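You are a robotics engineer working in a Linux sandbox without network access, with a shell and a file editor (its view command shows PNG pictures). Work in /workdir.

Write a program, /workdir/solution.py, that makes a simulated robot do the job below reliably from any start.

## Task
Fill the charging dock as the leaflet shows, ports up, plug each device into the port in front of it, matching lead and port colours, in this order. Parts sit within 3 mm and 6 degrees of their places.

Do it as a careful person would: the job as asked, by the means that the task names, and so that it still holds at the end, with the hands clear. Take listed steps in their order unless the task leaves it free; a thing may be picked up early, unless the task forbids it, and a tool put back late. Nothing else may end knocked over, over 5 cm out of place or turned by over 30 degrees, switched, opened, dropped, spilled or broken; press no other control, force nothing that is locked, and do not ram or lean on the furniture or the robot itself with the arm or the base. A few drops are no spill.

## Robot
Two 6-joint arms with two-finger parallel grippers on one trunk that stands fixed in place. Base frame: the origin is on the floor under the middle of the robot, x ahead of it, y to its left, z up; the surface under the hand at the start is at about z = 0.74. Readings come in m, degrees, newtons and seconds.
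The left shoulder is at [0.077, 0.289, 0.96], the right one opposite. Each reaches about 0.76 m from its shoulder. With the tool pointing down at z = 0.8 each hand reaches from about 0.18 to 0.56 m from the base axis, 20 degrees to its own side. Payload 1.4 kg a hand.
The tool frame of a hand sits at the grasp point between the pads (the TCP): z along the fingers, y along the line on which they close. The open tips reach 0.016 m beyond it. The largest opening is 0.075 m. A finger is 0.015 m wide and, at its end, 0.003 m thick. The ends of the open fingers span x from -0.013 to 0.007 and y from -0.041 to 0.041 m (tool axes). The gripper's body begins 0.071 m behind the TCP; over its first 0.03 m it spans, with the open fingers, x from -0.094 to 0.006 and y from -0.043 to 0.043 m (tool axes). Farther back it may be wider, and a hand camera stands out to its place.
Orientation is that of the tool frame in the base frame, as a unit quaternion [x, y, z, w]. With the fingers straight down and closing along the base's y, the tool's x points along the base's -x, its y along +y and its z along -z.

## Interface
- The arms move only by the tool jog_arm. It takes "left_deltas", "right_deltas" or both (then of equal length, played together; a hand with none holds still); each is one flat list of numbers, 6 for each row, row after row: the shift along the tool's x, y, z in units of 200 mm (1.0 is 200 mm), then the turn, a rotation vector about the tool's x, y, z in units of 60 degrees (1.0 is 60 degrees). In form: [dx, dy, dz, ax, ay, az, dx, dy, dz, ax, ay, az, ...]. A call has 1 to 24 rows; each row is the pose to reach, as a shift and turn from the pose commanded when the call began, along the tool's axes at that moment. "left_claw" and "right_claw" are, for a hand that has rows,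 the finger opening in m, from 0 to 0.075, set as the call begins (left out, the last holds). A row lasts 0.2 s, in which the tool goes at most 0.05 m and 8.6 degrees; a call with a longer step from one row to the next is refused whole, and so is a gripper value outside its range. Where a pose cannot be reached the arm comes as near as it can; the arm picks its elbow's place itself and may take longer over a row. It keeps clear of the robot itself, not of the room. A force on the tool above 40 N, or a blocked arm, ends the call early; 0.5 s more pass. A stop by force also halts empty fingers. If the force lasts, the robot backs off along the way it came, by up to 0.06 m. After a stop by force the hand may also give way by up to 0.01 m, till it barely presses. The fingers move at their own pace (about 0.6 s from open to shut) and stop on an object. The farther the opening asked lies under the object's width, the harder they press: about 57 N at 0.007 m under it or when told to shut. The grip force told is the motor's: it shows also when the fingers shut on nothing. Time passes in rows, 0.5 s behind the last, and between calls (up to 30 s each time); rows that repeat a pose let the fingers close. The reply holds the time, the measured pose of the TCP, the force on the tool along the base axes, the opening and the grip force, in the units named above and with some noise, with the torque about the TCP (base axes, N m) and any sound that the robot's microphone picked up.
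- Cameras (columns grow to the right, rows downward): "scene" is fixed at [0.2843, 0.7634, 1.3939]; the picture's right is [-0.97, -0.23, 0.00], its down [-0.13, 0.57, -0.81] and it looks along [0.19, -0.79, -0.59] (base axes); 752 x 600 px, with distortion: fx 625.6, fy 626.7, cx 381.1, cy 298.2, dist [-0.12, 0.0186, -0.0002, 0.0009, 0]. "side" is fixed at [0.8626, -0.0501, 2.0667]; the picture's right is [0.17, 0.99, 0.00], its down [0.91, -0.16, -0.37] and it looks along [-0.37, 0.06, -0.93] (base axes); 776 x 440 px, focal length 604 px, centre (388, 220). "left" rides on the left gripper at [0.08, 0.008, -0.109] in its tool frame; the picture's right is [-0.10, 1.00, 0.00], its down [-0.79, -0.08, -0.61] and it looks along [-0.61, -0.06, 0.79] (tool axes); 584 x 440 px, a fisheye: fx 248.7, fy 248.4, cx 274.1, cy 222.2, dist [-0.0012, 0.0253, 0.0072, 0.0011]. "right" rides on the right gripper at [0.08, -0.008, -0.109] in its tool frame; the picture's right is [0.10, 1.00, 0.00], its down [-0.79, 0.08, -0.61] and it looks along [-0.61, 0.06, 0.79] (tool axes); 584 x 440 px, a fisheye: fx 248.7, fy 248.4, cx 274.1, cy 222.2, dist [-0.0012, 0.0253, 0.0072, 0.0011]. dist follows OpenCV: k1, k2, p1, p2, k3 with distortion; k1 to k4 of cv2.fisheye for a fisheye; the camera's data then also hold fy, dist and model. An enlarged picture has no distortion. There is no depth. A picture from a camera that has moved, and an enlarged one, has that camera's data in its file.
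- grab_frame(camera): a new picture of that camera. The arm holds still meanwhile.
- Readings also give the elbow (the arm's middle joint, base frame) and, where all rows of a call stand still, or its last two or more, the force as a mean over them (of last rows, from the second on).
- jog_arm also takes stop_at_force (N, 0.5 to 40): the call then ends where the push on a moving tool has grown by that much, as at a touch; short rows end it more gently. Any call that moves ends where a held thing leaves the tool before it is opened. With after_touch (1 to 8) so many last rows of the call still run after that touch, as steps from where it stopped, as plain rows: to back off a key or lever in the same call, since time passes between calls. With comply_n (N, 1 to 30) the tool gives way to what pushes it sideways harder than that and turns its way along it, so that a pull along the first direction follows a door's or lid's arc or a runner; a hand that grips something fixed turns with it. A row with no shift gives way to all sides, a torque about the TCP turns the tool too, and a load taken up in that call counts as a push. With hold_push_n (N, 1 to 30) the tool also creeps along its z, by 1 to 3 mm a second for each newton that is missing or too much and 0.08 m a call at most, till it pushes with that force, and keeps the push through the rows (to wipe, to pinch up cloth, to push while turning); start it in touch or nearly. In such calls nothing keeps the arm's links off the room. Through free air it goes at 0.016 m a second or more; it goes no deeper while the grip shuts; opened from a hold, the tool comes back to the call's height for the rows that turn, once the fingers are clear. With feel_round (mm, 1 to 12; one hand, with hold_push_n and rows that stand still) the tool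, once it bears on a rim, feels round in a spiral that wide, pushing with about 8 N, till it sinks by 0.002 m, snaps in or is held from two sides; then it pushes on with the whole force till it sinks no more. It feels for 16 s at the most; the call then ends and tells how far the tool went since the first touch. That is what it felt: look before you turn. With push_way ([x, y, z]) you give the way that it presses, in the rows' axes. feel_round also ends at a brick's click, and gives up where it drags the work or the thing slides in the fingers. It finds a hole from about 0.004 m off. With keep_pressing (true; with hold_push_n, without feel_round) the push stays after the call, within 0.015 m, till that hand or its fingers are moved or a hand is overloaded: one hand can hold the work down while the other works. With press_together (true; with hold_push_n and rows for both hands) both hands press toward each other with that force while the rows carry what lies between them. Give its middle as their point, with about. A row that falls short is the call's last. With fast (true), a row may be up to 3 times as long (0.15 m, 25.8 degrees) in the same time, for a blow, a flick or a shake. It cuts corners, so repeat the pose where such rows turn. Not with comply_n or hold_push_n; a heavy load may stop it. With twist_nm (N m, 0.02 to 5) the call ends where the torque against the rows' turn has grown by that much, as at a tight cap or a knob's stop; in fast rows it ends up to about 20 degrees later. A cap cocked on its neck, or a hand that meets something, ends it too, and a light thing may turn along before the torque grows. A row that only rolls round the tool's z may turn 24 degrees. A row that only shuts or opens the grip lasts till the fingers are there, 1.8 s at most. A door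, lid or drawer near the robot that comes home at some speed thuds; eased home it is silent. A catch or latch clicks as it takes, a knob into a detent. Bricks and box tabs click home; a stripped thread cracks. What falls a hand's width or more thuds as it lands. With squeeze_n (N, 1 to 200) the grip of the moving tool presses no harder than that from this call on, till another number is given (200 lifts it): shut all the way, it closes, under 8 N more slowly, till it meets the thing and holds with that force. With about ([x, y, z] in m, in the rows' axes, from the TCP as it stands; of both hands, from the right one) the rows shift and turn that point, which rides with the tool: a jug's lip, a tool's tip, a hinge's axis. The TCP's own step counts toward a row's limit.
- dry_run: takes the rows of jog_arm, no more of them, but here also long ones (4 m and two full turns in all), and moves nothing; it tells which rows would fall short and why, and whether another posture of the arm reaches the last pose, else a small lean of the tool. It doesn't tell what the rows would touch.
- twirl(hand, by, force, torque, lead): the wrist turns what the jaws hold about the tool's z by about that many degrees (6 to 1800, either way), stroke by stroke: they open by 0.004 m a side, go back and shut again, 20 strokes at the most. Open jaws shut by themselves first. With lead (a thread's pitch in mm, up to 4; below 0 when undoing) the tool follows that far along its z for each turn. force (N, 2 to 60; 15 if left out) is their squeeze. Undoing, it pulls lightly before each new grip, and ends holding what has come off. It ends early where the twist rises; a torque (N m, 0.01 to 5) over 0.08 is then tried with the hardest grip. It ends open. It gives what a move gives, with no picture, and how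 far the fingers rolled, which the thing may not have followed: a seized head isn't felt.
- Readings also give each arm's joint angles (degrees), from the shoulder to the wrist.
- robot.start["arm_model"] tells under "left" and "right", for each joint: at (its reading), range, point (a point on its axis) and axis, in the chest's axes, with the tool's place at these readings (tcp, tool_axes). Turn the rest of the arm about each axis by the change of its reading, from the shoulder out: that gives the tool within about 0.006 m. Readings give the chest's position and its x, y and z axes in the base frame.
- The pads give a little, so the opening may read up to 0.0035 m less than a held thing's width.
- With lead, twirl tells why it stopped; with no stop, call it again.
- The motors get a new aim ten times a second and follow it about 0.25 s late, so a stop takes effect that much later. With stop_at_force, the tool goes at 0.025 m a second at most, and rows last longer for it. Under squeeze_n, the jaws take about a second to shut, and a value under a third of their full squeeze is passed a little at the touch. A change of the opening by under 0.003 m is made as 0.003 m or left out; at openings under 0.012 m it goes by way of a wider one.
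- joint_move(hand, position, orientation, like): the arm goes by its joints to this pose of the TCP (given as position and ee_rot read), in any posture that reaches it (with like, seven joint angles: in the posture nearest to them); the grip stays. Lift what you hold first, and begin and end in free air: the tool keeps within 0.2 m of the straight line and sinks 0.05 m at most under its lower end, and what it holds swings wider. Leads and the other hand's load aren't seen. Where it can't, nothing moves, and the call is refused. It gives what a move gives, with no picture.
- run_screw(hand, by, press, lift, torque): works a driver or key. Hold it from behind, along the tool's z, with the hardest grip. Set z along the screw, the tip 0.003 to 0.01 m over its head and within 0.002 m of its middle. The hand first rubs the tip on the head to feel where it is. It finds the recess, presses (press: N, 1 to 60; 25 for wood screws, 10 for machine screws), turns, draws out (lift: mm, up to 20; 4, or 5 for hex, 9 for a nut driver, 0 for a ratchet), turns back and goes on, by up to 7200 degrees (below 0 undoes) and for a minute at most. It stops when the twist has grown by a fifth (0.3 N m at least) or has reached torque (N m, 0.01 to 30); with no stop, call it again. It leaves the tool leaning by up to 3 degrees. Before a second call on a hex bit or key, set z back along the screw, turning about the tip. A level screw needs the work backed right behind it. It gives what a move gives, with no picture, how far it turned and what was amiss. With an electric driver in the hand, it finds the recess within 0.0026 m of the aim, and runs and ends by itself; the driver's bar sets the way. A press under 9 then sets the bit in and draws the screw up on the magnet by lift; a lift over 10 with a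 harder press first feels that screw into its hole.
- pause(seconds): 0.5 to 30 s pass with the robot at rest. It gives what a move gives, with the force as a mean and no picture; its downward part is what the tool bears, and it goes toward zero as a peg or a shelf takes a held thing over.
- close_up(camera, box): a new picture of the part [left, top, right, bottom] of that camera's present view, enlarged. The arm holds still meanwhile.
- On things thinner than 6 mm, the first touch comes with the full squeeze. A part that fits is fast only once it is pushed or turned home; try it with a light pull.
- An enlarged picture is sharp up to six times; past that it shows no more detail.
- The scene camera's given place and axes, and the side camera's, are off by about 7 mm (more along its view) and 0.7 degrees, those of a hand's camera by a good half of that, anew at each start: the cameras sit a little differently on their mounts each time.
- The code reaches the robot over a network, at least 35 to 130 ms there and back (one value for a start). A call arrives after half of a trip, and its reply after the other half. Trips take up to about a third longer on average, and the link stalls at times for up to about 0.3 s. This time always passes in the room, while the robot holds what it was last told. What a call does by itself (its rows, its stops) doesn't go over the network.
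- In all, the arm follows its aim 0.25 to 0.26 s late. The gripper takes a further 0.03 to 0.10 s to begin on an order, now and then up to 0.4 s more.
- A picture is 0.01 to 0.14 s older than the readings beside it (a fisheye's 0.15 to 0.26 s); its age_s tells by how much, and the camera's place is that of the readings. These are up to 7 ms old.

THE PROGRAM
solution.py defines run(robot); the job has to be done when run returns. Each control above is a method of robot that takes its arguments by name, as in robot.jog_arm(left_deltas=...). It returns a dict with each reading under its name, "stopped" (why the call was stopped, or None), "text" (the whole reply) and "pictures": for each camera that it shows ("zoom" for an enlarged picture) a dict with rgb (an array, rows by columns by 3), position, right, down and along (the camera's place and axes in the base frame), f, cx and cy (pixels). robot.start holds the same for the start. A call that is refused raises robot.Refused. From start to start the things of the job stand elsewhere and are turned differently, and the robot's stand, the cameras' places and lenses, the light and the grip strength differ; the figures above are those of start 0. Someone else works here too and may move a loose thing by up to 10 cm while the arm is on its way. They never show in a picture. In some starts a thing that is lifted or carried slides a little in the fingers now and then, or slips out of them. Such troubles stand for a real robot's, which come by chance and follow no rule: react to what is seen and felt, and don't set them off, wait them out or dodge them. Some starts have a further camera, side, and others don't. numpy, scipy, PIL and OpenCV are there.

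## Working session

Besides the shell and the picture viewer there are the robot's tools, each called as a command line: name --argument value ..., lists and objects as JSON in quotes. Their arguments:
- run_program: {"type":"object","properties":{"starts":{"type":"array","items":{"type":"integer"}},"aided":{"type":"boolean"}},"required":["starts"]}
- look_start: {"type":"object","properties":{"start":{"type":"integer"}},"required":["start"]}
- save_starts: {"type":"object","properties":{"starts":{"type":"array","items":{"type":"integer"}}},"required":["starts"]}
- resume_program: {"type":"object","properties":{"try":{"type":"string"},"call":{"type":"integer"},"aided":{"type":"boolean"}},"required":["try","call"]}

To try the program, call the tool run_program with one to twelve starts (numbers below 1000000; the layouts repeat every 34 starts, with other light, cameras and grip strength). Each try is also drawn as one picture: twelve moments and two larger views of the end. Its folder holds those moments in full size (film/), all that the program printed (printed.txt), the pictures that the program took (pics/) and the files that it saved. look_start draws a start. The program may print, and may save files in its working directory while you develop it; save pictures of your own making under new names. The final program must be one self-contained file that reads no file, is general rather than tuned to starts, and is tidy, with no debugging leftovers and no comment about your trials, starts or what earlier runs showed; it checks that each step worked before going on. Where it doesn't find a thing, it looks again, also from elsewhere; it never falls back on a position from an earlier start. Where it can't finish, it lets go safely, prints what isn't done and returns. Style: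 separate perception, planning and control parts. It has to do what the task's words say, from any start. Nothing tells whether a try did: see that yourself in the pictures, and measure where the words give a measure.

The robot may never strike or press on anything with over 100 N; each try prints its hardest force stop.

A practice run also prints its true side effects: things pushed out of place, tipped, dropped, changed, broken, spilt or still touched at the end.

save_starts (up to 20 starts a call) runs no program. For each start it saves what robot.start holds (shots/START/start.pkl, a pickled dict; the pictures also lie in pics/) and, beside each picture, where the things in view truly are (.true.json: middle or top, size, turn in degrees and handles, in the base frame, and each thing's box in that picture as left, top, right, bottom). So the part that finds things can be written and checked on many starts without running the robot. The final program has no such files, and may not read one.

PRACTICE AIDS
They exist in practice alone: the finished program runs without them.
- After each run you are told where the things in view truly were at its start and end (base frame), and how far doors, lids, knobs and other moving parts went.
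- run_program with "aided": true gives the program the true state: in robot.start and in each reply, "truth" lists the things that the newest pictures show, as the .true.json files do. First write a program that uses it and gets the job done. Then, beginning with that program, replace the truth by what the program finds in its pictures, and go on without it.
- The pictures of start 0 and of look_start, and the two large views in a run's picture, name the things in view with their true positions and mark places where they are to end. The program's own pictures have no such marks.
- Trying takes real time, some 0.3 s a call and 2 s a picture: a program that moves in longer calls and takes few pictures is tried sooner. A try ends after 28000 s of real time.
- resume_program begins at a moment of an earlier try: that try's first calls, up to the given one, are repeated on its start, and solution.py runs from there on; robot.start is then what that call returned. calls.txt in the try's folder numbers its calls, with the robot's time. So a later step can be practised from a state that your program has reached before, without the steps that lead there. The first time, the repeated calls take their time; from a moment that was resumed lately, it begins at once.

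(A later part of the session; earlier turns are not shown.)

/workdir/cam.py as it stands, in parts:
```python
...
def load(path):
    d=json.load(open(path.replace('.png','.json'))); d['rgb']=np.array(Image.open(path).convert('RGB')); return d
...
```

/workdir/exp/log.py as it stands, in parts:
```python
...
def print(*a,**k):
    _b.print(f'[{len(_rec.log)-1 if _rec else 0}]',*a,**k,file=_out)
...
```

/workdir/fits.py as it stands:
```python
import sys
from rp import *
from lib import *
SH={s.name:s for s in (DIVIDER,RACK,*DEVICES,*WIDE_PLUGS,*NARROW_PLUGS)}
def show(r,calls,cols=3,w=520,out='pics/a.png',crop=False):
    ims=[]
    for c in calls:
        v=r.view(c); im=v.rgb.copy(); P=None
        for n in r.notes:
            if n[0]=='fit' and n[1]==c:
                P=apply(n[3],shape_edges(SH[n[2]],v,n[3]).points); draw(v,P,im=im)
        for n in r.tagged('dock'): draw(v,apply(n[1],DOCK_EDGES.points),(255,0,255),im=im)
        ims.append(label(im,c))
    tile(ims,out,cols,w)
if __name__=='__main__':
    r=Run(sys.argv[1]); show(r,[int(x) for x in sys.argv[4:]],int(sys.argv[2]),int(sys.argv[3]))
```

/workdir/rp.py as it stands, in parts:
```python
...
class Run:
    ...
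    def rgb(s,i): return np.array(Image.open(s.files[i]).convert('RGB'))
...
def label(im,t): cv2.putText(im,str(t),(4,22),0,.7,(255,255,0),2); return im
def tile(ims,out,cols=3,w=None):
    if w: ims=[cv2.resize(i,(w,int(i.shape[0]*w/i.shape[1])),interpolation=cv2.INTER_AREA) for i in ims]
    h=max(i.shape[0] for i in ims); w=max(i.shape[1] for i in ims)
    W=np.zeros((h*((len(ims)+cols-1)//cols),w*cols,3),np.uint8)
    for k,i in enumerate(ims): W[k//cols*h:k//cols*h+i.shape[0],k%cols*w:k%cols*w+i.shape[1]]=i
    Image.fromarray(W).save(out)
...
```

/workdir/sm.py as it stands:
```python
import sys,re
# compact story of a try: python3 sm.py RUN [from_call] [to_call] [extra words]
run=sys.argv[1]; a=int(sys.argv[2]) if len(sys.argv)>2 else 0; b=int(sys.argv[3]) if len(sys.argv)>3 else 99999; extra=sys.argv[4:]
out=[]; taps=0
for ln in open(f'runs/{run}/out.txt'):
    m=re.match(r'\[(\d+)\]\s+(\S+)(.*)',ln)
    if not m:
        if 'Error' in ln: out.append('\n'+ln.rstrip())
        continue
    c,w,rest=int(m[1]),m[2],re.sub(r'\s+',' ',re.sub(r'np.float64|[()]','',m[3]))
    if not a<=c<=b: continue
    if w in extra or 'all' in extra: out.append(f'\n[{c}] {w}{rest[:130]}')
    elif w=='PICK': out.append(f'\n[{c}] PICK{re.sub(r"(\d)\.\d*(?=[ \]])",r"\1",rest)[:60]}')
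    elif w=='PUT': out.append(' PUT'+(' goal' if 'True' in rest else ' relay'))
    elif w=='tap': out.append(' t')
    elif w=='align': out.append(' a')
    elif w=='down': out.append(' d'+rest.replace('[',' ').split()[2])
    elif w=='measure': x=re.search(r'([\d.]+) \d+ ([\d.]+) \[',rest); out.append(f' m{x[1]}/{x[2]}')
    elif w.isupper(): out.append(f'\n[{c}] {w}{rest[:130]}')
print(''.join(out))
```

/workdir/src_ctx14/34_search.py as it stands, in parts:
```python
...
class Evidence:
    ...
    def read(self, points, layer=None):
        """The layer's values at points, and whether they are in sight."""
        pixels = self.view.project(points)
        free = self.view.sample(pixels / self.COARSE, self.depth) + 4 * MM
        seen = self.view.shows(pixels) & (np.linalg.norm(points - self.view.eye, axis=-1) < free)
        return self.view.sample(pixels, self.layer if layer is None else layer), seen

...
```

```bash
cd /workdir && cat src/52_calib.py; cat rep.py; python3 - <<'E'
import pickle
log=pickle.load(open('runs/036_start80/log.pkl','rb'))[0]
for k in (714,717,726,729,757,758,759,760):
    t=log[k][2]['text']; print(k,[l for l in t.split('\n') if 'reach' in l or 'stop' in l or 'limit' in l])
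print(log[0][2]['arm_model']['right'])
E
```

```text
class Calibration:
    """Learns, from sightings of the dock, where a hand truly is for a given reading.

    It estimates the seat of the camera, the seat of the arm, and each joint's zero and sag.
    """

    PRIOR = np.r_[spreads(4, 0.45), spreads(8, [1.0, 1.2, 0.5]), np.radians([0.8, 0.8, 1.2, 2, 2, 2.5]),
                  np.radians([1e-3, 0.1, 0.2, 0.4, 0.8, 0.5])]
    WOBBLE = spreads(0.45, 0.1)
    LINK_MIDDLES = np.array([[0, 0.5, 0.5, 0, 0, 0], [0, 0, 0.5, 0.5, 0, 0], [0, 0, 0, 0, 1, 0]])
    HAND_MIDDLES = np.array([(-0.044, 0, -0.16), (-0.04, 0, -0.1)])
    BORNE = np.triu(np.ones((6, 5)), -1) * [1.0, 0.9, 0.45, 0.4, 0.6]

    def __init__(self, chain, nominal_mount):
        self.chain, self.nominal_mount = chain, nominal_mount
        self.values = np.zeros(len(self.PRIOR))
        self.covariance = np.diag(self.PRIOR ** 2)
        self.sightings, self.seats = [], []

    @property
    def mount(self):
        """The camera's pose in the tool frame."""
        return nudged(self.nominal_mount, self.values[:6])

    def posture(self, reading):
        """The joint angles behind a reading, and the torques that the arm's weight puts on them."""
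        angles = self.chain.solve(reading)[0]
        points, axes, tool = self.chain.links(angles)
        places = np.concatenate([self.LINK_MIDDLES @ points, apply(tool, self.HAND_MIDDLES)], -2)
        levers = np.cross(places[..., None, :, :] - points[..., None, :], -9.81 * Z)
        torques = dot(dot(levers, axes[..., None, :]), self.BORNE)
        return angles, torques, inverse(tool) @ reading

    def bent(self, posture):
        """Points and axes of the joints, and the pose of the tool, as they truly are."""
        angles, torques, remainder = posture
        root = pose(self.chain.root)
        seat = nudged(root, self.values[6:12]) @ inverse(root)
        points, axes, tool = self.chain.links(angles + np.degrees(self.values[12:18] + self.values[18:] * torques))
        return apply(seat, points), axes @ seat[:3, :3].T, seat @ tool @ remainder

    def true_tool(self, reading):
        return self.bent(self.posture(reading))[2]

    def displacement(self):
        """How far the hand truly is from its reading, right before the robot's stand."""
        reading = pose((0.22, 0.25 * self.chain.side, 0.82), DOWN)
        return (self.true_tool(reading) - reading)[:3, 3]

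    def reading_for(self, tool):
        reading = tool
        for _ in range(3):
            reading = reading @ inverse(self.true_tool(reading)) @ tool
        return reading

    def camera_and_slopes(self, posture):
        points, axes, tool = self.bent(posture)
        camera = tool @ self.mount
        joints = np.vstack([np.cross(axes, camera[:3, 3] - points) @ camera[:3, :3], axes @ camera[:3, :3]])
        joints = np.hstack([joints[:6], joints[6:]]).T
        return camera, np.hstack([np.eye(6), adjoint(inverse(camera) @ pose(self.chain.root)), joints, joints * posture[1]])

    def add_sighting(self, reading, camera, dock, information):
        """Takes in a camera pose that was measured against the dock."""
        carry = adjoint(inverse(camera) @ dock)
        noise = carry @ np.linalg.inv(information + np.diag(spreads(100, 30) ** -2)) @ carry.T
        self.sightings.append((self.posture(reading), camera, np.linalg.inv(noise + np.diag(self.WOBBLE ** 2))))
        self.refit(3 if len(self.sightings) < 8 else 1)

    def add_seat(self, mount, information):
        """Takes in a camera seat that was measured against the fingers."""
        self.seats.append((mount, information))
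        self.refit(2)

    def refit(self, rounds):
        for _ in range(rounds):
            normal = np.diag(self.PRIOR ** -2.0)
            pull = -normal @ self.values
            for mount, information in self.seats:
                normal[:6, :6] += information
                pull[:6] += information @ gap(self.mount, mount)
            for posture, measured, information in self.sightings:
                camera, slopes = self.camera_and_slopes(posture)
                error = gap(camera, measured)
                expected = np.linalg.inv(information) + slopes @ self.covariance @ slopes.T
                trust = 1 / (1 + (error @ np.linalg.solve(expected, error) / 40) ** 2)
                normal += trust * slopes.T @ information @ slopes
                pull += trust * slopes.T @ information @ error
            self.values = self.values + np.linalg.solve(normal, pull)
        self.covariance = np.linalg.inv(normal)

"""rep.py script run:from:to ...: solution.py that replays logged calls; the case is chosen by the hand's position"""
import sys,pickle
cases=[]
for a in sys.argv[2:]:
    run,x,y=a.split(':'); log=pickle.load(open(f'runs/{run}/log.pkl','rb'))[0]
    x,y=int(x),int(y); last=[l[2] for l in log[:x+1] if 'left_position' in l[2]][-1]
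    cases.append((list(map(float,last['left_position'])),{i:(log[i][0],{k:(v if isinstance(v,(str,float,int)) else [round(float(u),6) if k!='box' else int(u) for u in v]) for k,v in log[i][1].items()}) for i in range(x+1,y+1)}))
open('solution.py','w').write('import numpy as np\nCASES='+repr(cases)+'\n'+open(sys.argv[1]).read()+'''
def run(robot):
    r=robot.pause(seconds=0.5)
    go(robot,min(CASES,key=lambda c:np.linalg.norm(np.array(c[0])-r['left_position']))[1])
''')
714 ['stops so far: 1, the hardest at 40 N', 'stopped in row 15 (right hand): the force on the tool passed its limit at 40 N (the readings are from after the stop); the commanded pose is now the measured one']
717 ['right hand out of reach, approached as far as the arm can: row 2 (row 2: joint 3 at its end (1 is at the shoulder); short by 0.008 m and 2.0 degrees)', 'stops so far: 2, the hardest at 40 N', 'stopped in row 3 (right hand): the force on the tool passed its limit at 40 N (the readings are from after the stop); the commanded pose is now the measured one']
726 ['right hand out of reach, approached as far as the arm can: row 1 (row 1: joint 3, 4 at its end (1 is at the shoulder); short by 0.004 m and 2.0 degrees)', 'stops so far: 5, the hardest at 40 N']
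729 ['right hand out of reach, approached as far as the arm can: row 1 (row 1: joint 3, 4 at its end (1 is at the shoulder); short by 0.014 m and 5.0 degrees)', 'stops so far: 5, the hardest at 40 N']
757 ['right hand out of reach, approached as far as the arm can: row 1 (row 1: joint 3, 4 at its end (1 is at the shoulder); short by 0.01 m and 5.0 degrees)', 'stops so far: 12, the hardest at 40 N', 'stopped in row 2 (right hand): the force on the tool passed its limit at 40 N (the readings are from after the stop); the commanded pose is now the measured one']
758 ['right hand out of reach, approached as far as the arm can: row 1 (row 1: joint 4 at its end (1 is at the shoulder); short by 0.014 m and 5.0 degrees)', 'stops so far: 12, the hardest at 40 N']
759 ['right hand out of reach, approached as far as the arm can: row 2 (row 2: joint 4 at its end (1 is at the shoulder); short by 0.005 m and 0.0 degrees)', 'stops so far: 12, the hardest at 40 N', "stopped in row 3 (right hand): the force on the tool changed by as much as was asked; the commanded pose now lies on the row's line, as far along as the tool got"]
760 ['stops so far: 13, the hardest at 40 N', 'stopped in row 1 (right hand): the force on the tool passed its limit at 40 N (the readings are from after the stop); the commanded pose is now the measured one']
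{'at': [-43.7, 3.48, 0.0, 91.9, 84.35, 90.42, -43.58], 'range': [[-148.0, 173.0], [-88.0, 118.0], [0.0, 0.0], [2.0, 175.0], [-88.0, 88.0], [2.0, 178.0], [-118.0, 118.0]], 'point': [[0.06, -0.3, -0.0409], [0.0745, -0.3138, 0.0], [0.0745, -0.3138, 0.0], [0.0861, -0.3249, 0.2635], [0.2665, -0.4973, 0.3003], [0.2953, -0.5249, 0.2264], [0.2667, -0.4979, 0.191]], 'axis': [[0.0, 0.0, 1.0], [0.6909, 0.7229, 0.0], [0.0, 0.0, 0.0], [0.6909, 0.7229, 0.0], [0.6909, 0.7229, 0.0], [-0.7229, 0.6909, -0.0047], [-0.0017, -0.0085, -1.0]], 'slides': [False, False, False, False, False, False, False], 'tcp': [0.2224, -0.4989, 0.06], 'tool_axes': [[-1.0, 0.0022, 0.0017], [0.0022, 1.0, -0.0085], [-0.0017, -0.0085, -1.0]]}
```

```bash
cd /workdir && python3 sm.py 036_start76 720 1090 all | cut -c1-200 | grep -v -E "^\[[0-9]+\] +(home|touch|spot)" | head -210
```

```text
[732] plug wide white plug 1.23 [ 202.34 -270.12 748.1 ] [0.83 0.55 0. ] 0.87
[732] plug narrow white plug 1.16 [ 232.64 -294.18 747.46] [0.82 0.57 0. ] 0.5
[732] PICK wide white plug 8.1 right [33.54 37. -0. ] 0.016
[735] measure wide white plug 0.88 138 1.0 [-1.69 1.9 -0.4 2.46 -1.77 29.02]
[739] gripped 16.1 16.8 [1.9 1.6 4. ]
[741] examine 16.1 [0.74] [ 0.12 0. 0.37 0.31 0.04 -0.1 ]
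[741] PUT 0.7 True [ 430.19 -131.55 767.3 ]
[742] WATCH 78 38 [-0.2 0.84 0.5 ] -0.37
[746] anchor 0.74 113 [-1.21 0.89 0.39 0.03 -0.08 -0.22]
[746] gauge wide white plug 1 0.74 73 0.0 [ 0.2 0.11 0.57 0.19 -0.1 -0.21]
[747] anchor 0.71 108 [ 0. -0.36 0.21 0.01 0.05 -0.05]
[747] side 0.58 45 [ 0.1 0.07 -0.45 0.02 -0.43 -0.01]
[747] align [ 0.73 -1.04 8.71 0.01 -0.19 0.29]
[752] anchor 0.72 111 [ 0.17 -0.45 -0.27 -0.01 -0. -0.08]
[752] gauge wide white plug 1 0.64 64 0.0 [ 0.23 -0.05 0.44 0.02 -0.1 -0.24]
[753] anchor 0.7 101 [-0.02 -0.35 0.21 0.04 0.04 -0.07]
[753] side 0.67 51 [-0.68 0.03 -0.44 -0.08 0.89 0.02]
[757] TRY 0 True 1.0 False
[758] dip [ 5.62 0.47 10.97 0.62 -1.71 -0.49] [-2.6 -1.7 6.5]
[759] press 5 0 [ 1.67 0.97 7.21 0.4 -0.94 -0.09] [-0.5 -1.3 8.6] set
[760] press 10 0 [ 0.64 -1.1 4.8 0.19 -0.53 0.06] [-0.9 0.1 15.3] set
[761] press 10 3.5 [ 0.4 -0.67 4.73 -0.11 -0.69 -0.1 ] [-3.3 -1.6 16. ] set
[762] press 15 0 [-2.54 -2.75 0.99 -0.43 0.07 -0.26] [-3.2 -1.1 20. ] set
[763] press 20 0 [-5.01 -3.82 -2.66 -0.64 0.58 -0.11] [-2.2 -1.1 22.9] set
[764] press 13 5 [-0.15 -1.57 3.99 -0.06 -0.54 -0.2 ] [-1.6 -0.9 17.6] set
[765] press 24 0 [-5.84 -4.39 -3.59 -0.85 0.68 0.04] [ 4.8 2.7 25.5] set
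[766] press 28 0 [-6.14 -5.57 -4.99 -1. 0.42 0.09] [-3.5 -0.9 31.4] set
[767] press 18 6 [-5.04 -4.34 -2.51 -1.05 0.67 -0.32] [-4.2 -1.8 23.5] set
[768] STOP the right arm was stopped: stopped in row 5 right hand: the force on the tool passed its limit at 40 N the readings are from afte
[768] press 32 0 [ 6.41 -1. 7.83 0.7 -3. -1.35] [-1. 0.8 7.7] set
[769] STOP the right arm was stopped: stopped in row 9 right hand: the arm was blocked; the commanded pose is now the measured one
[769] press 36 0 [ 7.12 0.55 7.67 0.84 -2.47 -0.64] [-0.4 -2.2 3.9] set
[771] down [-1.29 -0.42 5.97 -0.34 0.33 0.3 ] [3.2 0.6 2. ] False
[772] WATCH 48 20 [0.25 0.8 0.55] -0.29
[775] anchor 0.54 68 [-0.71 0.62 -0.78 0.12 0.24 0.3 ]
[775] gauge wide white plug 1 0.57 54 0.0 [ 0.15 -0.08 0.78 -0.29 -0.1 -0.11]
[776] anchor 0.72 193 [-1.55 3.04 0.29 0.08 0.14 0.37]
[776] side 0.74 75 [-0.64 0.03 -0.17 -0.15 1.79 0.04]
[776] align [-11.42 -5.42 0.54 -2.64 4.86 0.34]
[780] SETBACK the right arm was stopped: stopped in row 4 right hand: the arm was blocked; the commanded pose is now the measured one
[782] examine 16.1 [0.56] [ 0.06 -0.06 0.32 0.02 0.1 0.49]
[782] ASIDE wide white plug 0.6 [ 243.23 -202.66 744.5 ] [0.5 0.87 0. ]
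[804] plug narrow white plug 1.13 [ 323.69 -369.5 746.47] [-0.5 0.86 0. ] 0.87
[808] plug wide white plug 1.07 [ 244.08 -185.92 757.57] [0.97 0.24 0.04] -0.65
[814] NOTUG 9
[814] PICK wide white plug 14.5 left [-165.98 -22. 0. ] 0.016
[820] measure wide white plug 0.13 19 0.0 [-1.64 -0.4 -1.96 -0.24 3.28 12.12]
[822] measure wide white plug 0.38 60 0.0 [-2.9 2.59 -5.48 7.88 6.54 3.27]
[825] measure wide white plug 0.48 79 0.88 [-0.43 2.57 -4.07 2.82 -4.01 12.08]
[827] measure wide white plug 0.27 42 0.56 [-0.6 0.74 0.03 2.6 2.38 -2.03]
[831] measure wide white plug 0.54 84 1.0 [-0.05 -0.44 2.24 -2.19 -0.08 0.64]
[833] measure wide white plug 0.2 33 0.69 [ 3.32 -1.98 -0.21 -4.68 -8.48 -3.97]
[836] measure wide white plug 0.6 40 0.78 [-11.32 7.75 -1.3 12.63 15.32 14.34]
[842] NOTUG 9
[842] PICK wide white plug 16.9 right [-5.56 20. -0. ] 0.016
[845] measure wide white plug 0.17 28 0.84 [-0.34 0.18 0.68 4.5 3.59 -7.69]
[847] measure wide white plug 0.5 81 1.0 [ 4.59 -10.58 6.72 -16.61 -9.26 -14.31]
[849] measure wide white plug 0.36 62 0.75 [ -0.94 3.55 -0.19 4.59 1.67 -14.42]
[852] measure wide white plug 0.09 13 0.12 [-0.78 0.74 0.09 2.74 2.4 6.35]
[856] measure wide white plug 0.59 95 1.0 [ 3.61 -7.26 5.62 -15.63 -10.13 -12.96]
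[863] NOTUG 8
[863] PICK wide white plug 14.4 left [-167.14 -22. 0. ] 0.016
[867] measure wide white plug 0.36 49 0.0 [ 6.13 -2.78 -4.3 -5.88 -6.63 36.25]
[869] measure wide white plug 0.48 75 1.0 [-0.01 -0.08 1.33 -1.72 -1.85 18.96]
[872] measure wide white plug 0.61 105 1.0 [ 2.94 1.89 -3.59 0.03 -6.71 51.61]
[875] measure wide white plug 0.35 47 0.0 [ -0.3 -5.31 -2.84 -6.39 -0.89 -14.76]
[880] gripped 0.0 16.8 [ 0.2 -0.8 1.2]
[882] SETBACK the fingers missed the wide white plug
[884] anchor 0.85 193 [ 1.25 -0.57 1.85 -0.16 0.06 0.06]
[884] seated big battery pack 0.86 0.9 [-0.32 -0.09 -0.89 -0.04 -0.02 -0.01]
[897] plug narrow white plug 1.19 [ 323.68 -368.55 743.75] [-0.51 0.86 0. ] -1.0
[901] plug wide white plug 1.22 [ 248.35 -183.58 743.02] [0.79 0.14 0.6 ] 0.79
[907] NOTUG 2
[907] PICK wide white plug 6.7 right [ 9.75 13.08 0. ] 0.016
[909] measure wide white plug 0.56 77 1.0 [-2.44 1.27 -2.19 2.53 6.85 -5.9 ]
[913] gripped 16.1 16.8 [-0.7 0.4 1.2]
[915] examine 16.1 [0.75] [-0.27 -0.04 -1.1 0.39 -0.02 0.19]
[915] PUT 0.6 True [ 430.19 -131.55 767.3 ]
[916] WATCH 52 37 [-0.18 0.85 0.5 ] -0.38
[919] anchor 0.7 85 [-0.79 0.44 0.05 -0.05 -0.09 -0.11]
[919] gauge wide white plug 1 0.64 61 0.41 [0.1 0.04 0.21 0.19 0.15 0.22]
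[920] anchor 0.77 165 [ 0.07 1.1 -1.06 0.01 -0.01 0.18]
[920] side 0.45 37 [ 1.21 0.19 -1.67 -0.03 -0.25 -0.02]
[920] align [-0.71 -0.02 9.02 0.28 0.85 0.62]
[925] anchor 0.72 78 [ 0.42 -1.17 0.24 -0.02 0.04 -0.21]
[925] gauge wide white plug 1 0.69 58 0.61 [ 0.23 -0.04 0.17 -0.1 -0.03 -0.03]
[926] anchor 0.76 159 [ 0.03 0.88 -1.23 0.04 0.01 0.17]
[926] side 0.59 48 [-2.23 -0.17 0.13 0.44 -0.36 0.27]
[930] TRY 0 True 1.0 False
[931] dip [-1.68 -0.63 8.34 -0.28 0.64 0.48] [-10.8 -2.7 16.4]
[932] press 5 0 [-2.37 -1.04 6.95 -0.28 0.64 0.48] [-10.4 -0.8 24.5] set
[933] press 10 0 [-4.74 -1.79 3.37 -0.79 1.11 0.53] [-8.6 -0.4 26. ] set
[934] press 10 3.5 [-4.71 -2.06 3.06 -0.73 1.26 0.67] [-9.8 -0.6 24.8] set
[935] press 15 0 [-7.48 -3.64 0.49 -0.88 1.73 0.74] [-9.5 -0.3 29.8] set
[936] STOP the right arm was stopped: stopped in row 5 right hand: the force on the tool passed its limit at 41 N the readings are from afte
[936] press 20 0 [-2.14 -1.17 7.4 -0.59 0.29 0.98] [-8. -2.9 19.2] set
[937] STOP the right arm was stopped: stopped in row 6 right hand: the force on the tool passed its limit at 40 N the readings are from afte
[937] press 13 5 [-0.84 -1.16 7.1 -0.93 -0.44 0.61] [-6. -2.3 14.2] set
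[938] STOP the right arm was stopped: stopped in row 6 right hand: the force on the tool passed its limit at 46 N the readings are from afte
[938] press 24 0 [-0.83 -1.23 6.73 -1.12 0.03 0.78] [-9.2 -1.9 19.2] set
[939] STOP the right arm was stopped: stopped in row 6 right hand: the force on the tool passed its limit at 47 N the readings are from afte
[939] press 28 0 [-0.14 -1.28 6.51 -0.97 -0.44 0.72] [-9.5 -2.8 18.5] set
[940] STOP the right arm was stopped: stopped in row 9 right hand: the force on the tool passed its limit at 40 N the readings are from afte
[940] press 18 6 [-0.48 -0.72 6.77 -1.29 -0.33 0.6 ] [-7.1 -2.4 16.1] set
[941] STOP the right arm was stopped: stopped in row 6 right hand: the force on the tool passed its limit at 46 N the readings are from afte
[941] press 32 0 [ 0.01 -1.47 6.42 -1.37 -0.54 0.81] [-9.6 -1.6 19.8] set
[942] STOP the right arm was stopped: stopped in row 6 right hand: the force on the tool passed its limit at 47 N the readings are from afte
[942] press 36 0 [ 0.06 -1.55 6.27 -1.12 -0.18 0.78] [-10.1 -2.2 19.2] set
[944] down [-0.18 -1.14 6.52 -0.68 0.18 0.58] [-5.2 0.5 15.4] False
[945] WATCH 47 28 [0.18 0.84 0.51] -0.34
[948] anchor 0.57 69 [-1.26 1.01 -0.22 0.21 0.12 0.27]
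[948] gauge wide white plug 1 0.62 52 0.42 [ 0.28 0.3 0.71 0.18 -0.11 -0.02]
[949] anchor 0.67 158 [-1.52 0.71 0.89 -0. 0.01 0.1 ]
[949] side 0.45 14 [-0.19 0.01 -0.01 -0. 0.01 0. ]
[949] align [-6.87 -4.29 1.81 -0.63 1.99 -0.27]
[954] anchor 0.6 35 [ 2.85 -1.8 1.25 0.03 -0.41 -0.57]
[954] gauge wide white plug 1 0.7 31 0.58 [-2.87 0.15 -1.43 0.11 0.87 -0.3 ]
[958] TRY 1 False 1.0 False
[959] dip [25.7 7.2 21.05 1.84 -6.26 -1.99] [-9.9 -2.6 5.5]
[960] press 5 0 [23.58 5.6 15.44 1.67 -5.39 -2.18] [-7.7 -0.3 3.4] set
[961] press 10 0 [16.03 2.03 6.45 0.89 -3.3 -2.13] [-2.1 1. 3.1] set
[962] press 10 3.5 [14.46 -0.86 3.31 0.33 -3.05 -2.59] [ 1.4 1.5 -1.1] set
[963] press 15 0 [11.2 -2.35 0.18 0.14 -1.97 -2.43] [-4.1 -1.6 7.6] set
[964] press 20 0 [10.26 -2.42 -0.84 -0.01 -1.86 -2.36] [-3.3 -0.5 16.7] set
[965] press 13 5 [11.41 -3.39 1.1 -0.14 -2.23 -2.65] [1. 0.5 2.7] set
[966] press 24 0 [ 8.7 -4.1 -2.43 -0.59 -1.25 -2.47] [-3.1 -2. 22.3] set
[967] press 28 0 [ 6.33 -6.46 -7.09 -1.27 -0.79 -2.61] [-5.4 -2.5 24.4] set
[968] press 18 6 [11.42 7.02 -0.71 2.48 -1.97 -2.14] [-2.1 2.7 11.9] set
[969] press 32 0 [ 5.88 4.21 -8.8 1.67 -0.41 -1.98] [-0.4 2.6 22.3] set
[970] press 36 0 [ 4.18 3.83 -11.75 1.52 0.09 -1.91] [-1.3 0. 25.4] set
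[972] down [21.42 2.77 15.08 1.19 -5.03 -2.25] [-3.9 -1. -4.7] False
[973] WATCH 36 31 [-0.48 0.77 0.42] -0.22
[976] anchor 0.51 21 [ 0.8 0.05 -0.63 -0.16 -0.01 0.04]
[976] gauge wide white plug 1 0.42 69 0.42 [-19.38 0.61 4.02 0.55 31.93 0.31]
[977] anchor 0.7 129 [-0.16 -0.4 -0.76 0.16 0. 0.16]
[977] side 0.17 16 [ 0.13 0.03 -0.56 -0.09 1.57 0. ]
[977] SETBACK the wide white plug is not in the hand as it should be
[979] examine 16.1 [0.23] [-0. -0.27 0. -1.2 0. -0.34]
[979] ASIDE wide white plug 2.7 [ 277.43 -247.92 741.91] [0.21 0.37 0.91]
[996] plug narrow white plug 1.32 [ 376.77 -293.46 746.47] [-0.73 0.68 0. ] -0.87
[1026] plug wide white plug 1.06 [ 275.23 -239.3 747.12] [0.73 0.48 0.49] 0.71
[1032] NOTUG 9
[1032] PICK wide white plug 13.2 right [33.32 7.98 0. ] 0.016
[1035] measure wide white plug 0.6 94 1.0 [ 0.05 -0.29 -2.47 0.61 -1.26 -2.5 ]
[1039] gripped 16.299999999999997 16.8 [0.5 0.6 0.9]
[1041] examine 16.3 [0.56] [-0.32 0.4 -2.27 0.66 -0.11 -0.19]
[1041] PUT 6.6 True [ 430.19 -131.55 767.3 ]
[1042] WATCH 68 36 [-0.27 0.82 0.5 ] -0.35
[1045] anchor 0.74 112 [-1.5 1.03 0.26 0.07 -0.1 -0.21]
[1045] gauge wide white plug 1 0.84 123 0.0 [-5.43 -0.26 0.82 0.54 12.89 1.48]
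[1046] anchor 0.76 140 [ 1.83 1.63 0.36 0.07 -0.08 0.16]
[1046] side 0.7 62 [ 0.98 0.12 -0.68 0.09 -4.48 0.07]
[1046] align [-5.49 -1.24 7.23 0.44 8.79 2.08]
[1048] anchor 0.63 97 [-0.04 -1.25 0.41 0.09 0.12 -0.12]
[1048] gauge wide white plug 1 0.5 60 0.0 [-0.9 -0.2 -0.03 -0.11 0.14 0.09]
[1049] anchor 0.72 120 [ 1.81 1.35 0.17 0.1 -0.06 0.12]
[1049] side 0.61 47 [ 0.85 0.02 0.03 0.02 -1.89 0.02]
[1049] align [-1.68 0.38 7.29 -0.14 -1.68 0.64]
[1054] anchor 0.59 91 [ 0.53 -1.13 -0.22 -0.01 -0.01 -0.14]
[1054] gauge wide white plug 1 0.71 84 0.0 [-0.48 -0.06 0.18 -1.03 0.11 0.04]
[1055] anchor 0.72 119 [ 1.8 1.45 0.24 0.07 -0.08 0.11]
[1055] side 0.63 49 [ 0.42 0.01 -0.03 0.01 -1.07 -0.01]
[1059] TRY 0 True 1.0 False
[1060] dip [ 1.47 1.63 7.72 0.63 -0.61 0.04] [-2.3 -0.4 3.8]
[1061] press 5 0 [-1.32 1.25 4.47 0.37 -0.05 0.28] [-2.4 -1.4 8.3] set
[1062] press 10 0 [-2.29 -0.76 2.25 0.11 0.47 0.26] [-0.4 -0.7 11.1] set
[1063] press 10 3.5 [-3.04 -0.09 2.28 -0. 0.32 0.46] [-1.1 -1.5 12.7] set
[1064] press 15 0 [-5.42 -1.04 -0.29 -0.37 0.58 0.64] [-1.6 -1.9 20.5] set
[1065] press 20 0 [-7.27 -3.13 -4.39 -0.98 1.35 0.55] [ 4.2 1.3 19.1] set
[1066] press 13 5 [-5.16 -0.39 -2.18 -0.33 0.99 0.79] [4.5 0.8 8.5] set
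[1067] press 24 0 [-9.46 -2.7 -8.68 -0.59 1.91 1.03] [10.7 2.6 17.3] set
[1068] press 28 0 [-10.42 -3.22 -10.59 -0.9 2.37 1.11] [ 6.4 1.4 21.5] set
[1069] press 18 6 [-7.23 -0.94 -5.09 -0.22 1.49 0.85] [ 3.3 -1. 13.8] set
[1070] STOP the right arm was stopped: stopped in row 5 right hand: the arm was blocked; the commanded pose is now the measured one
[1070] press 32 0 [-0.5 0.79 -0.52 0.81 -0.56 0.41] [-4.3 -2. 7. ] {'snap'}
[1073] down [-0.64 0.52 -1.36 -0.5 0.42 0.17] [-0.8 -0.7 5.5] True
[1089] plug narrow white plug 1.33 [ 381.36 -310.35 743.75] [0.03 1. 0. ] -1.0
[1089] PICK narrow white plug 17.0 right [ 88.42 -20. 0. ] 0.007
```

```bash
cd /workdir && cat an75.py; cat mf.py | head -40; cat rp.py | head -60; python3 sm.py 036_start76 494 571 all | cut -c1-200 | grep -E "press|dip|down|TRY"
```

```text
import sys
from fits import *
ims=[]
for a in sys.argv[3:]:
    b,s,c=a.split(':'); c=int(c); r=Run(f'{b}_start{s}')
    for k in (c,c+1):
        if k not in r.files: k=max(x for x in r.files if x<c)
        im=r.rgb(k); h,w=im.shape[:2]; m=max(h,w)
        im=np.pad(im,((0,m-h),(0,m-w),(0,0))); ims.append(label(cv2.resize(im,(320,320),interpolation=cv2.INTER_AREA),f'{s}:{k}'))
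tile(ims,'pics/a.png',int(sys.argv[1]),int(sys.argv[2]))
"""mf.py BATCH cols width start:call ...: fits of several tries in one picture"""
import sys
from fits import *
R={}; ims=[]
for a in sys.argv[4:]:
    s,c=a.split(':'); c=int(c)
    if s not in R: R[s]=Run(sys.argv[1]+'_start'+s)
    r=R[s]; v=r.view(c); im=v.rgb.copy()
    for n in r.notes:
        if n[0]=='fit' and n[1]==c: draw(v,apply(n[3],shape_edges(SH[n[2]],v,n[3]).points),im=im)
    k=max(im.shape[:2]); im=np.pad(im,((0,k-im.shape[0]),(0,k-im.shape[1]),(0,0))); im=cv2.resize(im,(400,400),interpolation=cv2.INTER_AREA)
    ims.append(label(im,a))
tile(ims,'pics/a.png',int(sys.argv[2]),int(sys.argv[3]))
import pickle,glob,json,numpy as np,cv2
from PIL import Image
import lib
np.set_printoptions(linewidth=200,suppress=True,precision=2)
U=np.r_[[1000]*3,[57.3]*3]; lib.U=U
class Run:
    def __init__(s,d):
        s.d=d=d if '/' in d else glob.glob(f'runs/{d}')[0]
        s.log,s.notes,s.views=pickle.load(open(f'{d}/log.pkl','rb'))
        fs=sorted((f for f in glob.glob(f'{d}/pics/*.png') if not f.split('/')[-1].startswith('000_')),key=lambda f:int(f.split('/')[-1].split('_')[0]))
        ks=[k for k,l in enumerate(s.log) if k and l[2].get('pictures')]
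        s.files=dict(zip(ks[::-1],fs[::-1])); s.seed=int(d.split('start')[-1].split('_')[0])
    def rgb(s,i): return np.array(Image.open(s.files[i]).convert('RGB'))
    def view(s,i):
        p=dict(list(s.log[i][2]['pictures'].values())[0]); p['rgb']=s.rgb(i)
        f,t,b=s.views[i]; v=lib.View(p,t); v.frame=f; v.blockers=[lib.Solid(*x) for x in b]; v.call=i; return v
    def tagged(s,*t): return [n for n in s.notes if n[:len(t)]==t]
def draw(v,pts,col=(0,255,0),im=None,r=0,k=1):
    if im is None: im=cv2.resize(v.rgb,None,fx=k,fy=k,interpolation=cv2.INTER_CUBIC) if k!=1 else v.rgb.copy()
    for u in (v.project(pts)+.5)*k-.5:
        if abs(u).max()<5000: cv2.circle(im,tuple(int(round(x*8)) for x in u),int(r*8)+6,col,-1,cv2.LINE_AA,3)
    return im
def label(im,t): cv2.putText(im,str(t),(4,22),0,.7,(255,255,0),2); return im
def tile(ims,out,cols=3,w=None):
    if w: ims=[cv2.resize(i,(w,int(i.shape[0]*w/i.shape[1])),interpolation=cv2.INTER_AREA) for i in ims]
    h=max(i.shape[0] for i in ims); w=max(i.shape[1] for i in ims)
    W=np.zeros((h*((len(ims)+cols-1)//cols),w*cols,3),np.uint8)
    for k,i in enumerate(ims): W[k//cols*h:k//cols*h+i.shape[0],k%cols*w:k%cols*w+i.shape[1]]=i
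    Image.fromarray(W).save(out)
def true_scene(seed,dock,off):
    from tr import truth
    from lib import Scene,flat_pose,inverse,RACK_SLOTS,resting,LYING,turn,Y
    S=Scene(); S.dock=dock; T=truth(seed)
    def fr(t): return flat_pose(t['centre'][0]+off[0],t['centre'][1]+off[1],t['foot_top_z'][0],t['yaw']+90)
    for p,n in zip(S.devices,('small phone','big battery pack','slim battery pack','pocket speaker')):
        if n in T: p.frame=fr(T[n])
    S.rack.frame=S.devices[0].frame@inverse(RACK_SLOTS[0])
    for p,F in zip(S.dividers,RACK_SLOTS[1:]): p.frame=S.rack.frame@F
    for p in S.wide_plugs+S.narrow_plugs:
        t=T.get(p.shape.name)
        if t: p.frame=resting(p.shape,LYING[0],np.array(t['centre'])+(*off,0),t['yaw']-90)@lib.pose((0,0,p.shape.body.centre[2]-p.shape.size[2]/2))
    return S
OFF={3:(.004,-.0046),5:(-.0038,.009),10:(0,-.013),13:(.009,-.002),14:(-.003,.0045),26:(.013,-.0087)}
[522] TRY 0 True 1.0 False
[523] dip [ 3.13 -0.21 10.86 -0.52 -1.34 0.66] [-1. 2.7 5.5]
[524] press 5 0 [ 1.64 2.23 5.75 0.31 -1.07 0.55] [-1.9 1.5 9.1] set
[525] press 10 0 [ 1.23 4.54 2.81 0.52 -1.33 0.64] [-3.3 -0.1 16.3] set
[526] press 10 3.5 [ 0.94 4.31 3.03 0.8 -1.71 0.87] [-1.4 -0.9 16.3] set
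[527] press 15 0 [-0.9 5.99 -0.98 1.42 -1.03 0.67] [-5.1 3.8 24.6] set
[528] press 20 0 [-3.02 7.39 -7.49 1.79 -0.76 0.47] [-2.9 1.2 27.7] set
[529] press 13 5 [ 0.96 4.33 1.61 0.8 -1.71 0.87] [-4.1 2.4 19.7] set
[530] press 24 0 [-4.16 7.31 -9.07 1.69 -0.61 0.42] [-1.5 -1. 32.6] set
[532] down [ 3.64 3.13 8.39 0.52 -1.75 0.88] [ 2.6 -3.7 -1.3] False
[546] TRY 1 True 1.0 False
[547] dip [-0.11 -0.49 7.96 0.08 0.01 -0.16] [0.5 0.7 1.2]
[548] press 5 0 [-0.8 -0.44 3.96 -0.07 0.27 -0.09] [-0.8 3. 4. ] set
[549] press 10 0 [-2.77 0.23 -0.35 0.35 0.52 -0.15] [-0.3 3.6 11.6] set
[550] press 10 3.5 [-2.94 0.3 -1.07 0.09 0.51 -0.14] [0.5 1.8 8.4] set
[551] press 15 0 [-3.33 1.26 -3.81 0.41 0.42 -0.26] [-1. 1.5 16.9] set
[552] press 20 0 [-5.08 3.52 -9.65 1.03 0.94 -0.21] [ 1.6 -0.8 20.7] set
[553] press 13 5 [-3.36 0.77 -4.8 0.09 0.53 -0.4 ] [ 1.9 -0.9 8.4] set
[554] press 24 0 [ -7.8 3.09 -13.89 0.55 1.57 -0.79] [ 0.8 -0.8 22.5] {'snap'}
[557] down [ 1.69 1.09 0.74 0.67 -0.61 0.22] [ 1.1 -1. -4.3] True
```

```bash
cd /workdir && python3 an75.py 4 400 036:76:752 036:76:775 036:76:925 036:76:948 036:76:1054 036:76:1478
```

```text
(no output)
```

View /workdir/pics/a.png

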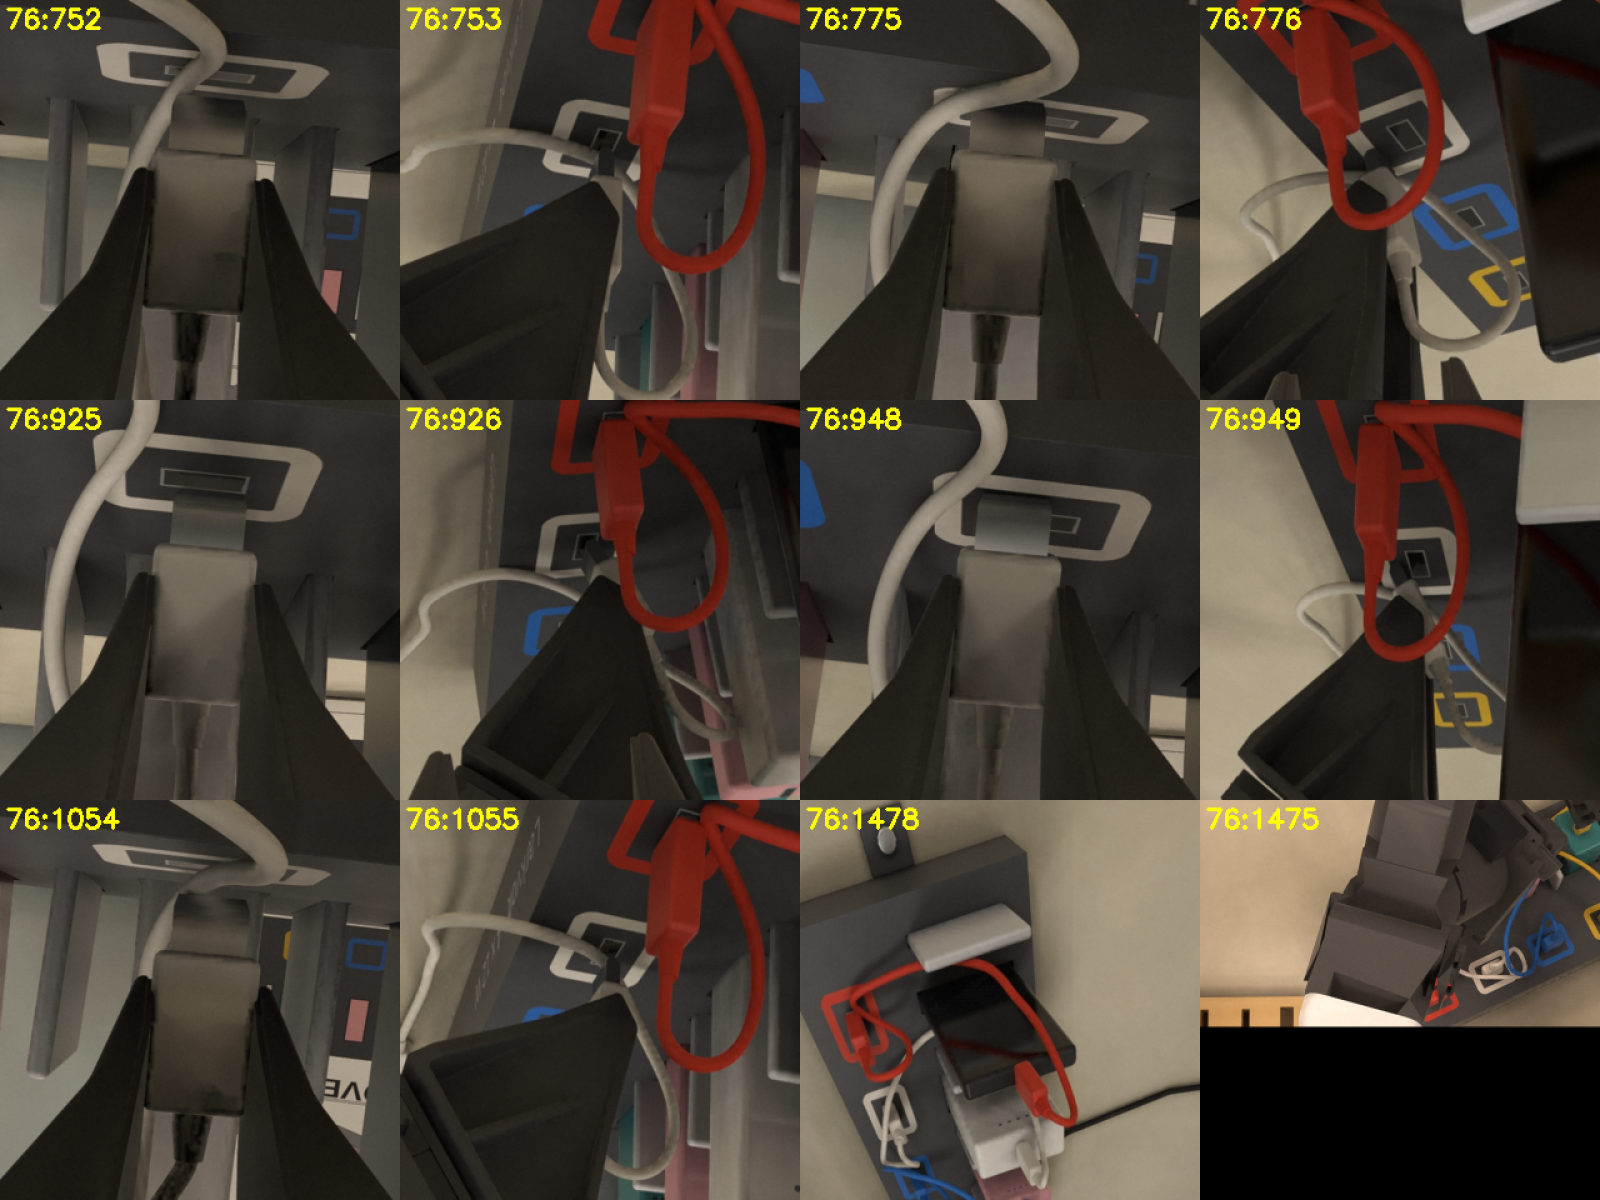

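```bash
cd /workdir && cat > an81.py <<'E'
"""an81.py BATCH W|N first count: the last own look before each first press"""
import sys,re,glob
from fits import *
ims=[]
for d in sorted(glob.glob(f'runs/{sys.argv[1]}_*')):
    r=Run(d); lines=open(d+'/out.txt').read().split('\n'); last=None
    for i,l in enumerate(lines):
        m=re.match(r'\[(\d+)\] +gauge (wide|narrow) (\w+) plug',l)
        if m: last=(int(m[1]),m[2],m[3])
        m=re.match(r'\[(\d+)\] +TRY (\d)',l)
        if m and last[1][0].upper()==sys.argv[2] and m[2]=='0':
            pr=[]
            for k in lines[i+1:i+30]:
                if ' press ' in k: pr.append(k.split()[2])
                if ' down ' in k or 'TRY' in k: ok=k.endswith('True') and 'down' in k; break
            ims.append((r,last[0],f'{r.seed}:{last[0]} {last[2][0]} {pr[-1] if pr else ""} {"" if ok else "X"}'))
out=[]
print(len(ims))
for r,c,t in ims[int(sys.argv[3]):][:int(sys.argv[4])]:
    im=r.rgb(c); h,w=im.shape[:2]; im=im[:int(h*.6)]
    out.append(label(cv2.resize(im,(266,160),interpolation=cv2.INTER_AREA),t))
tile(out,'pics/a.png',6)
E
python3 an81.py 036 W 0 48
```

```text
48
```

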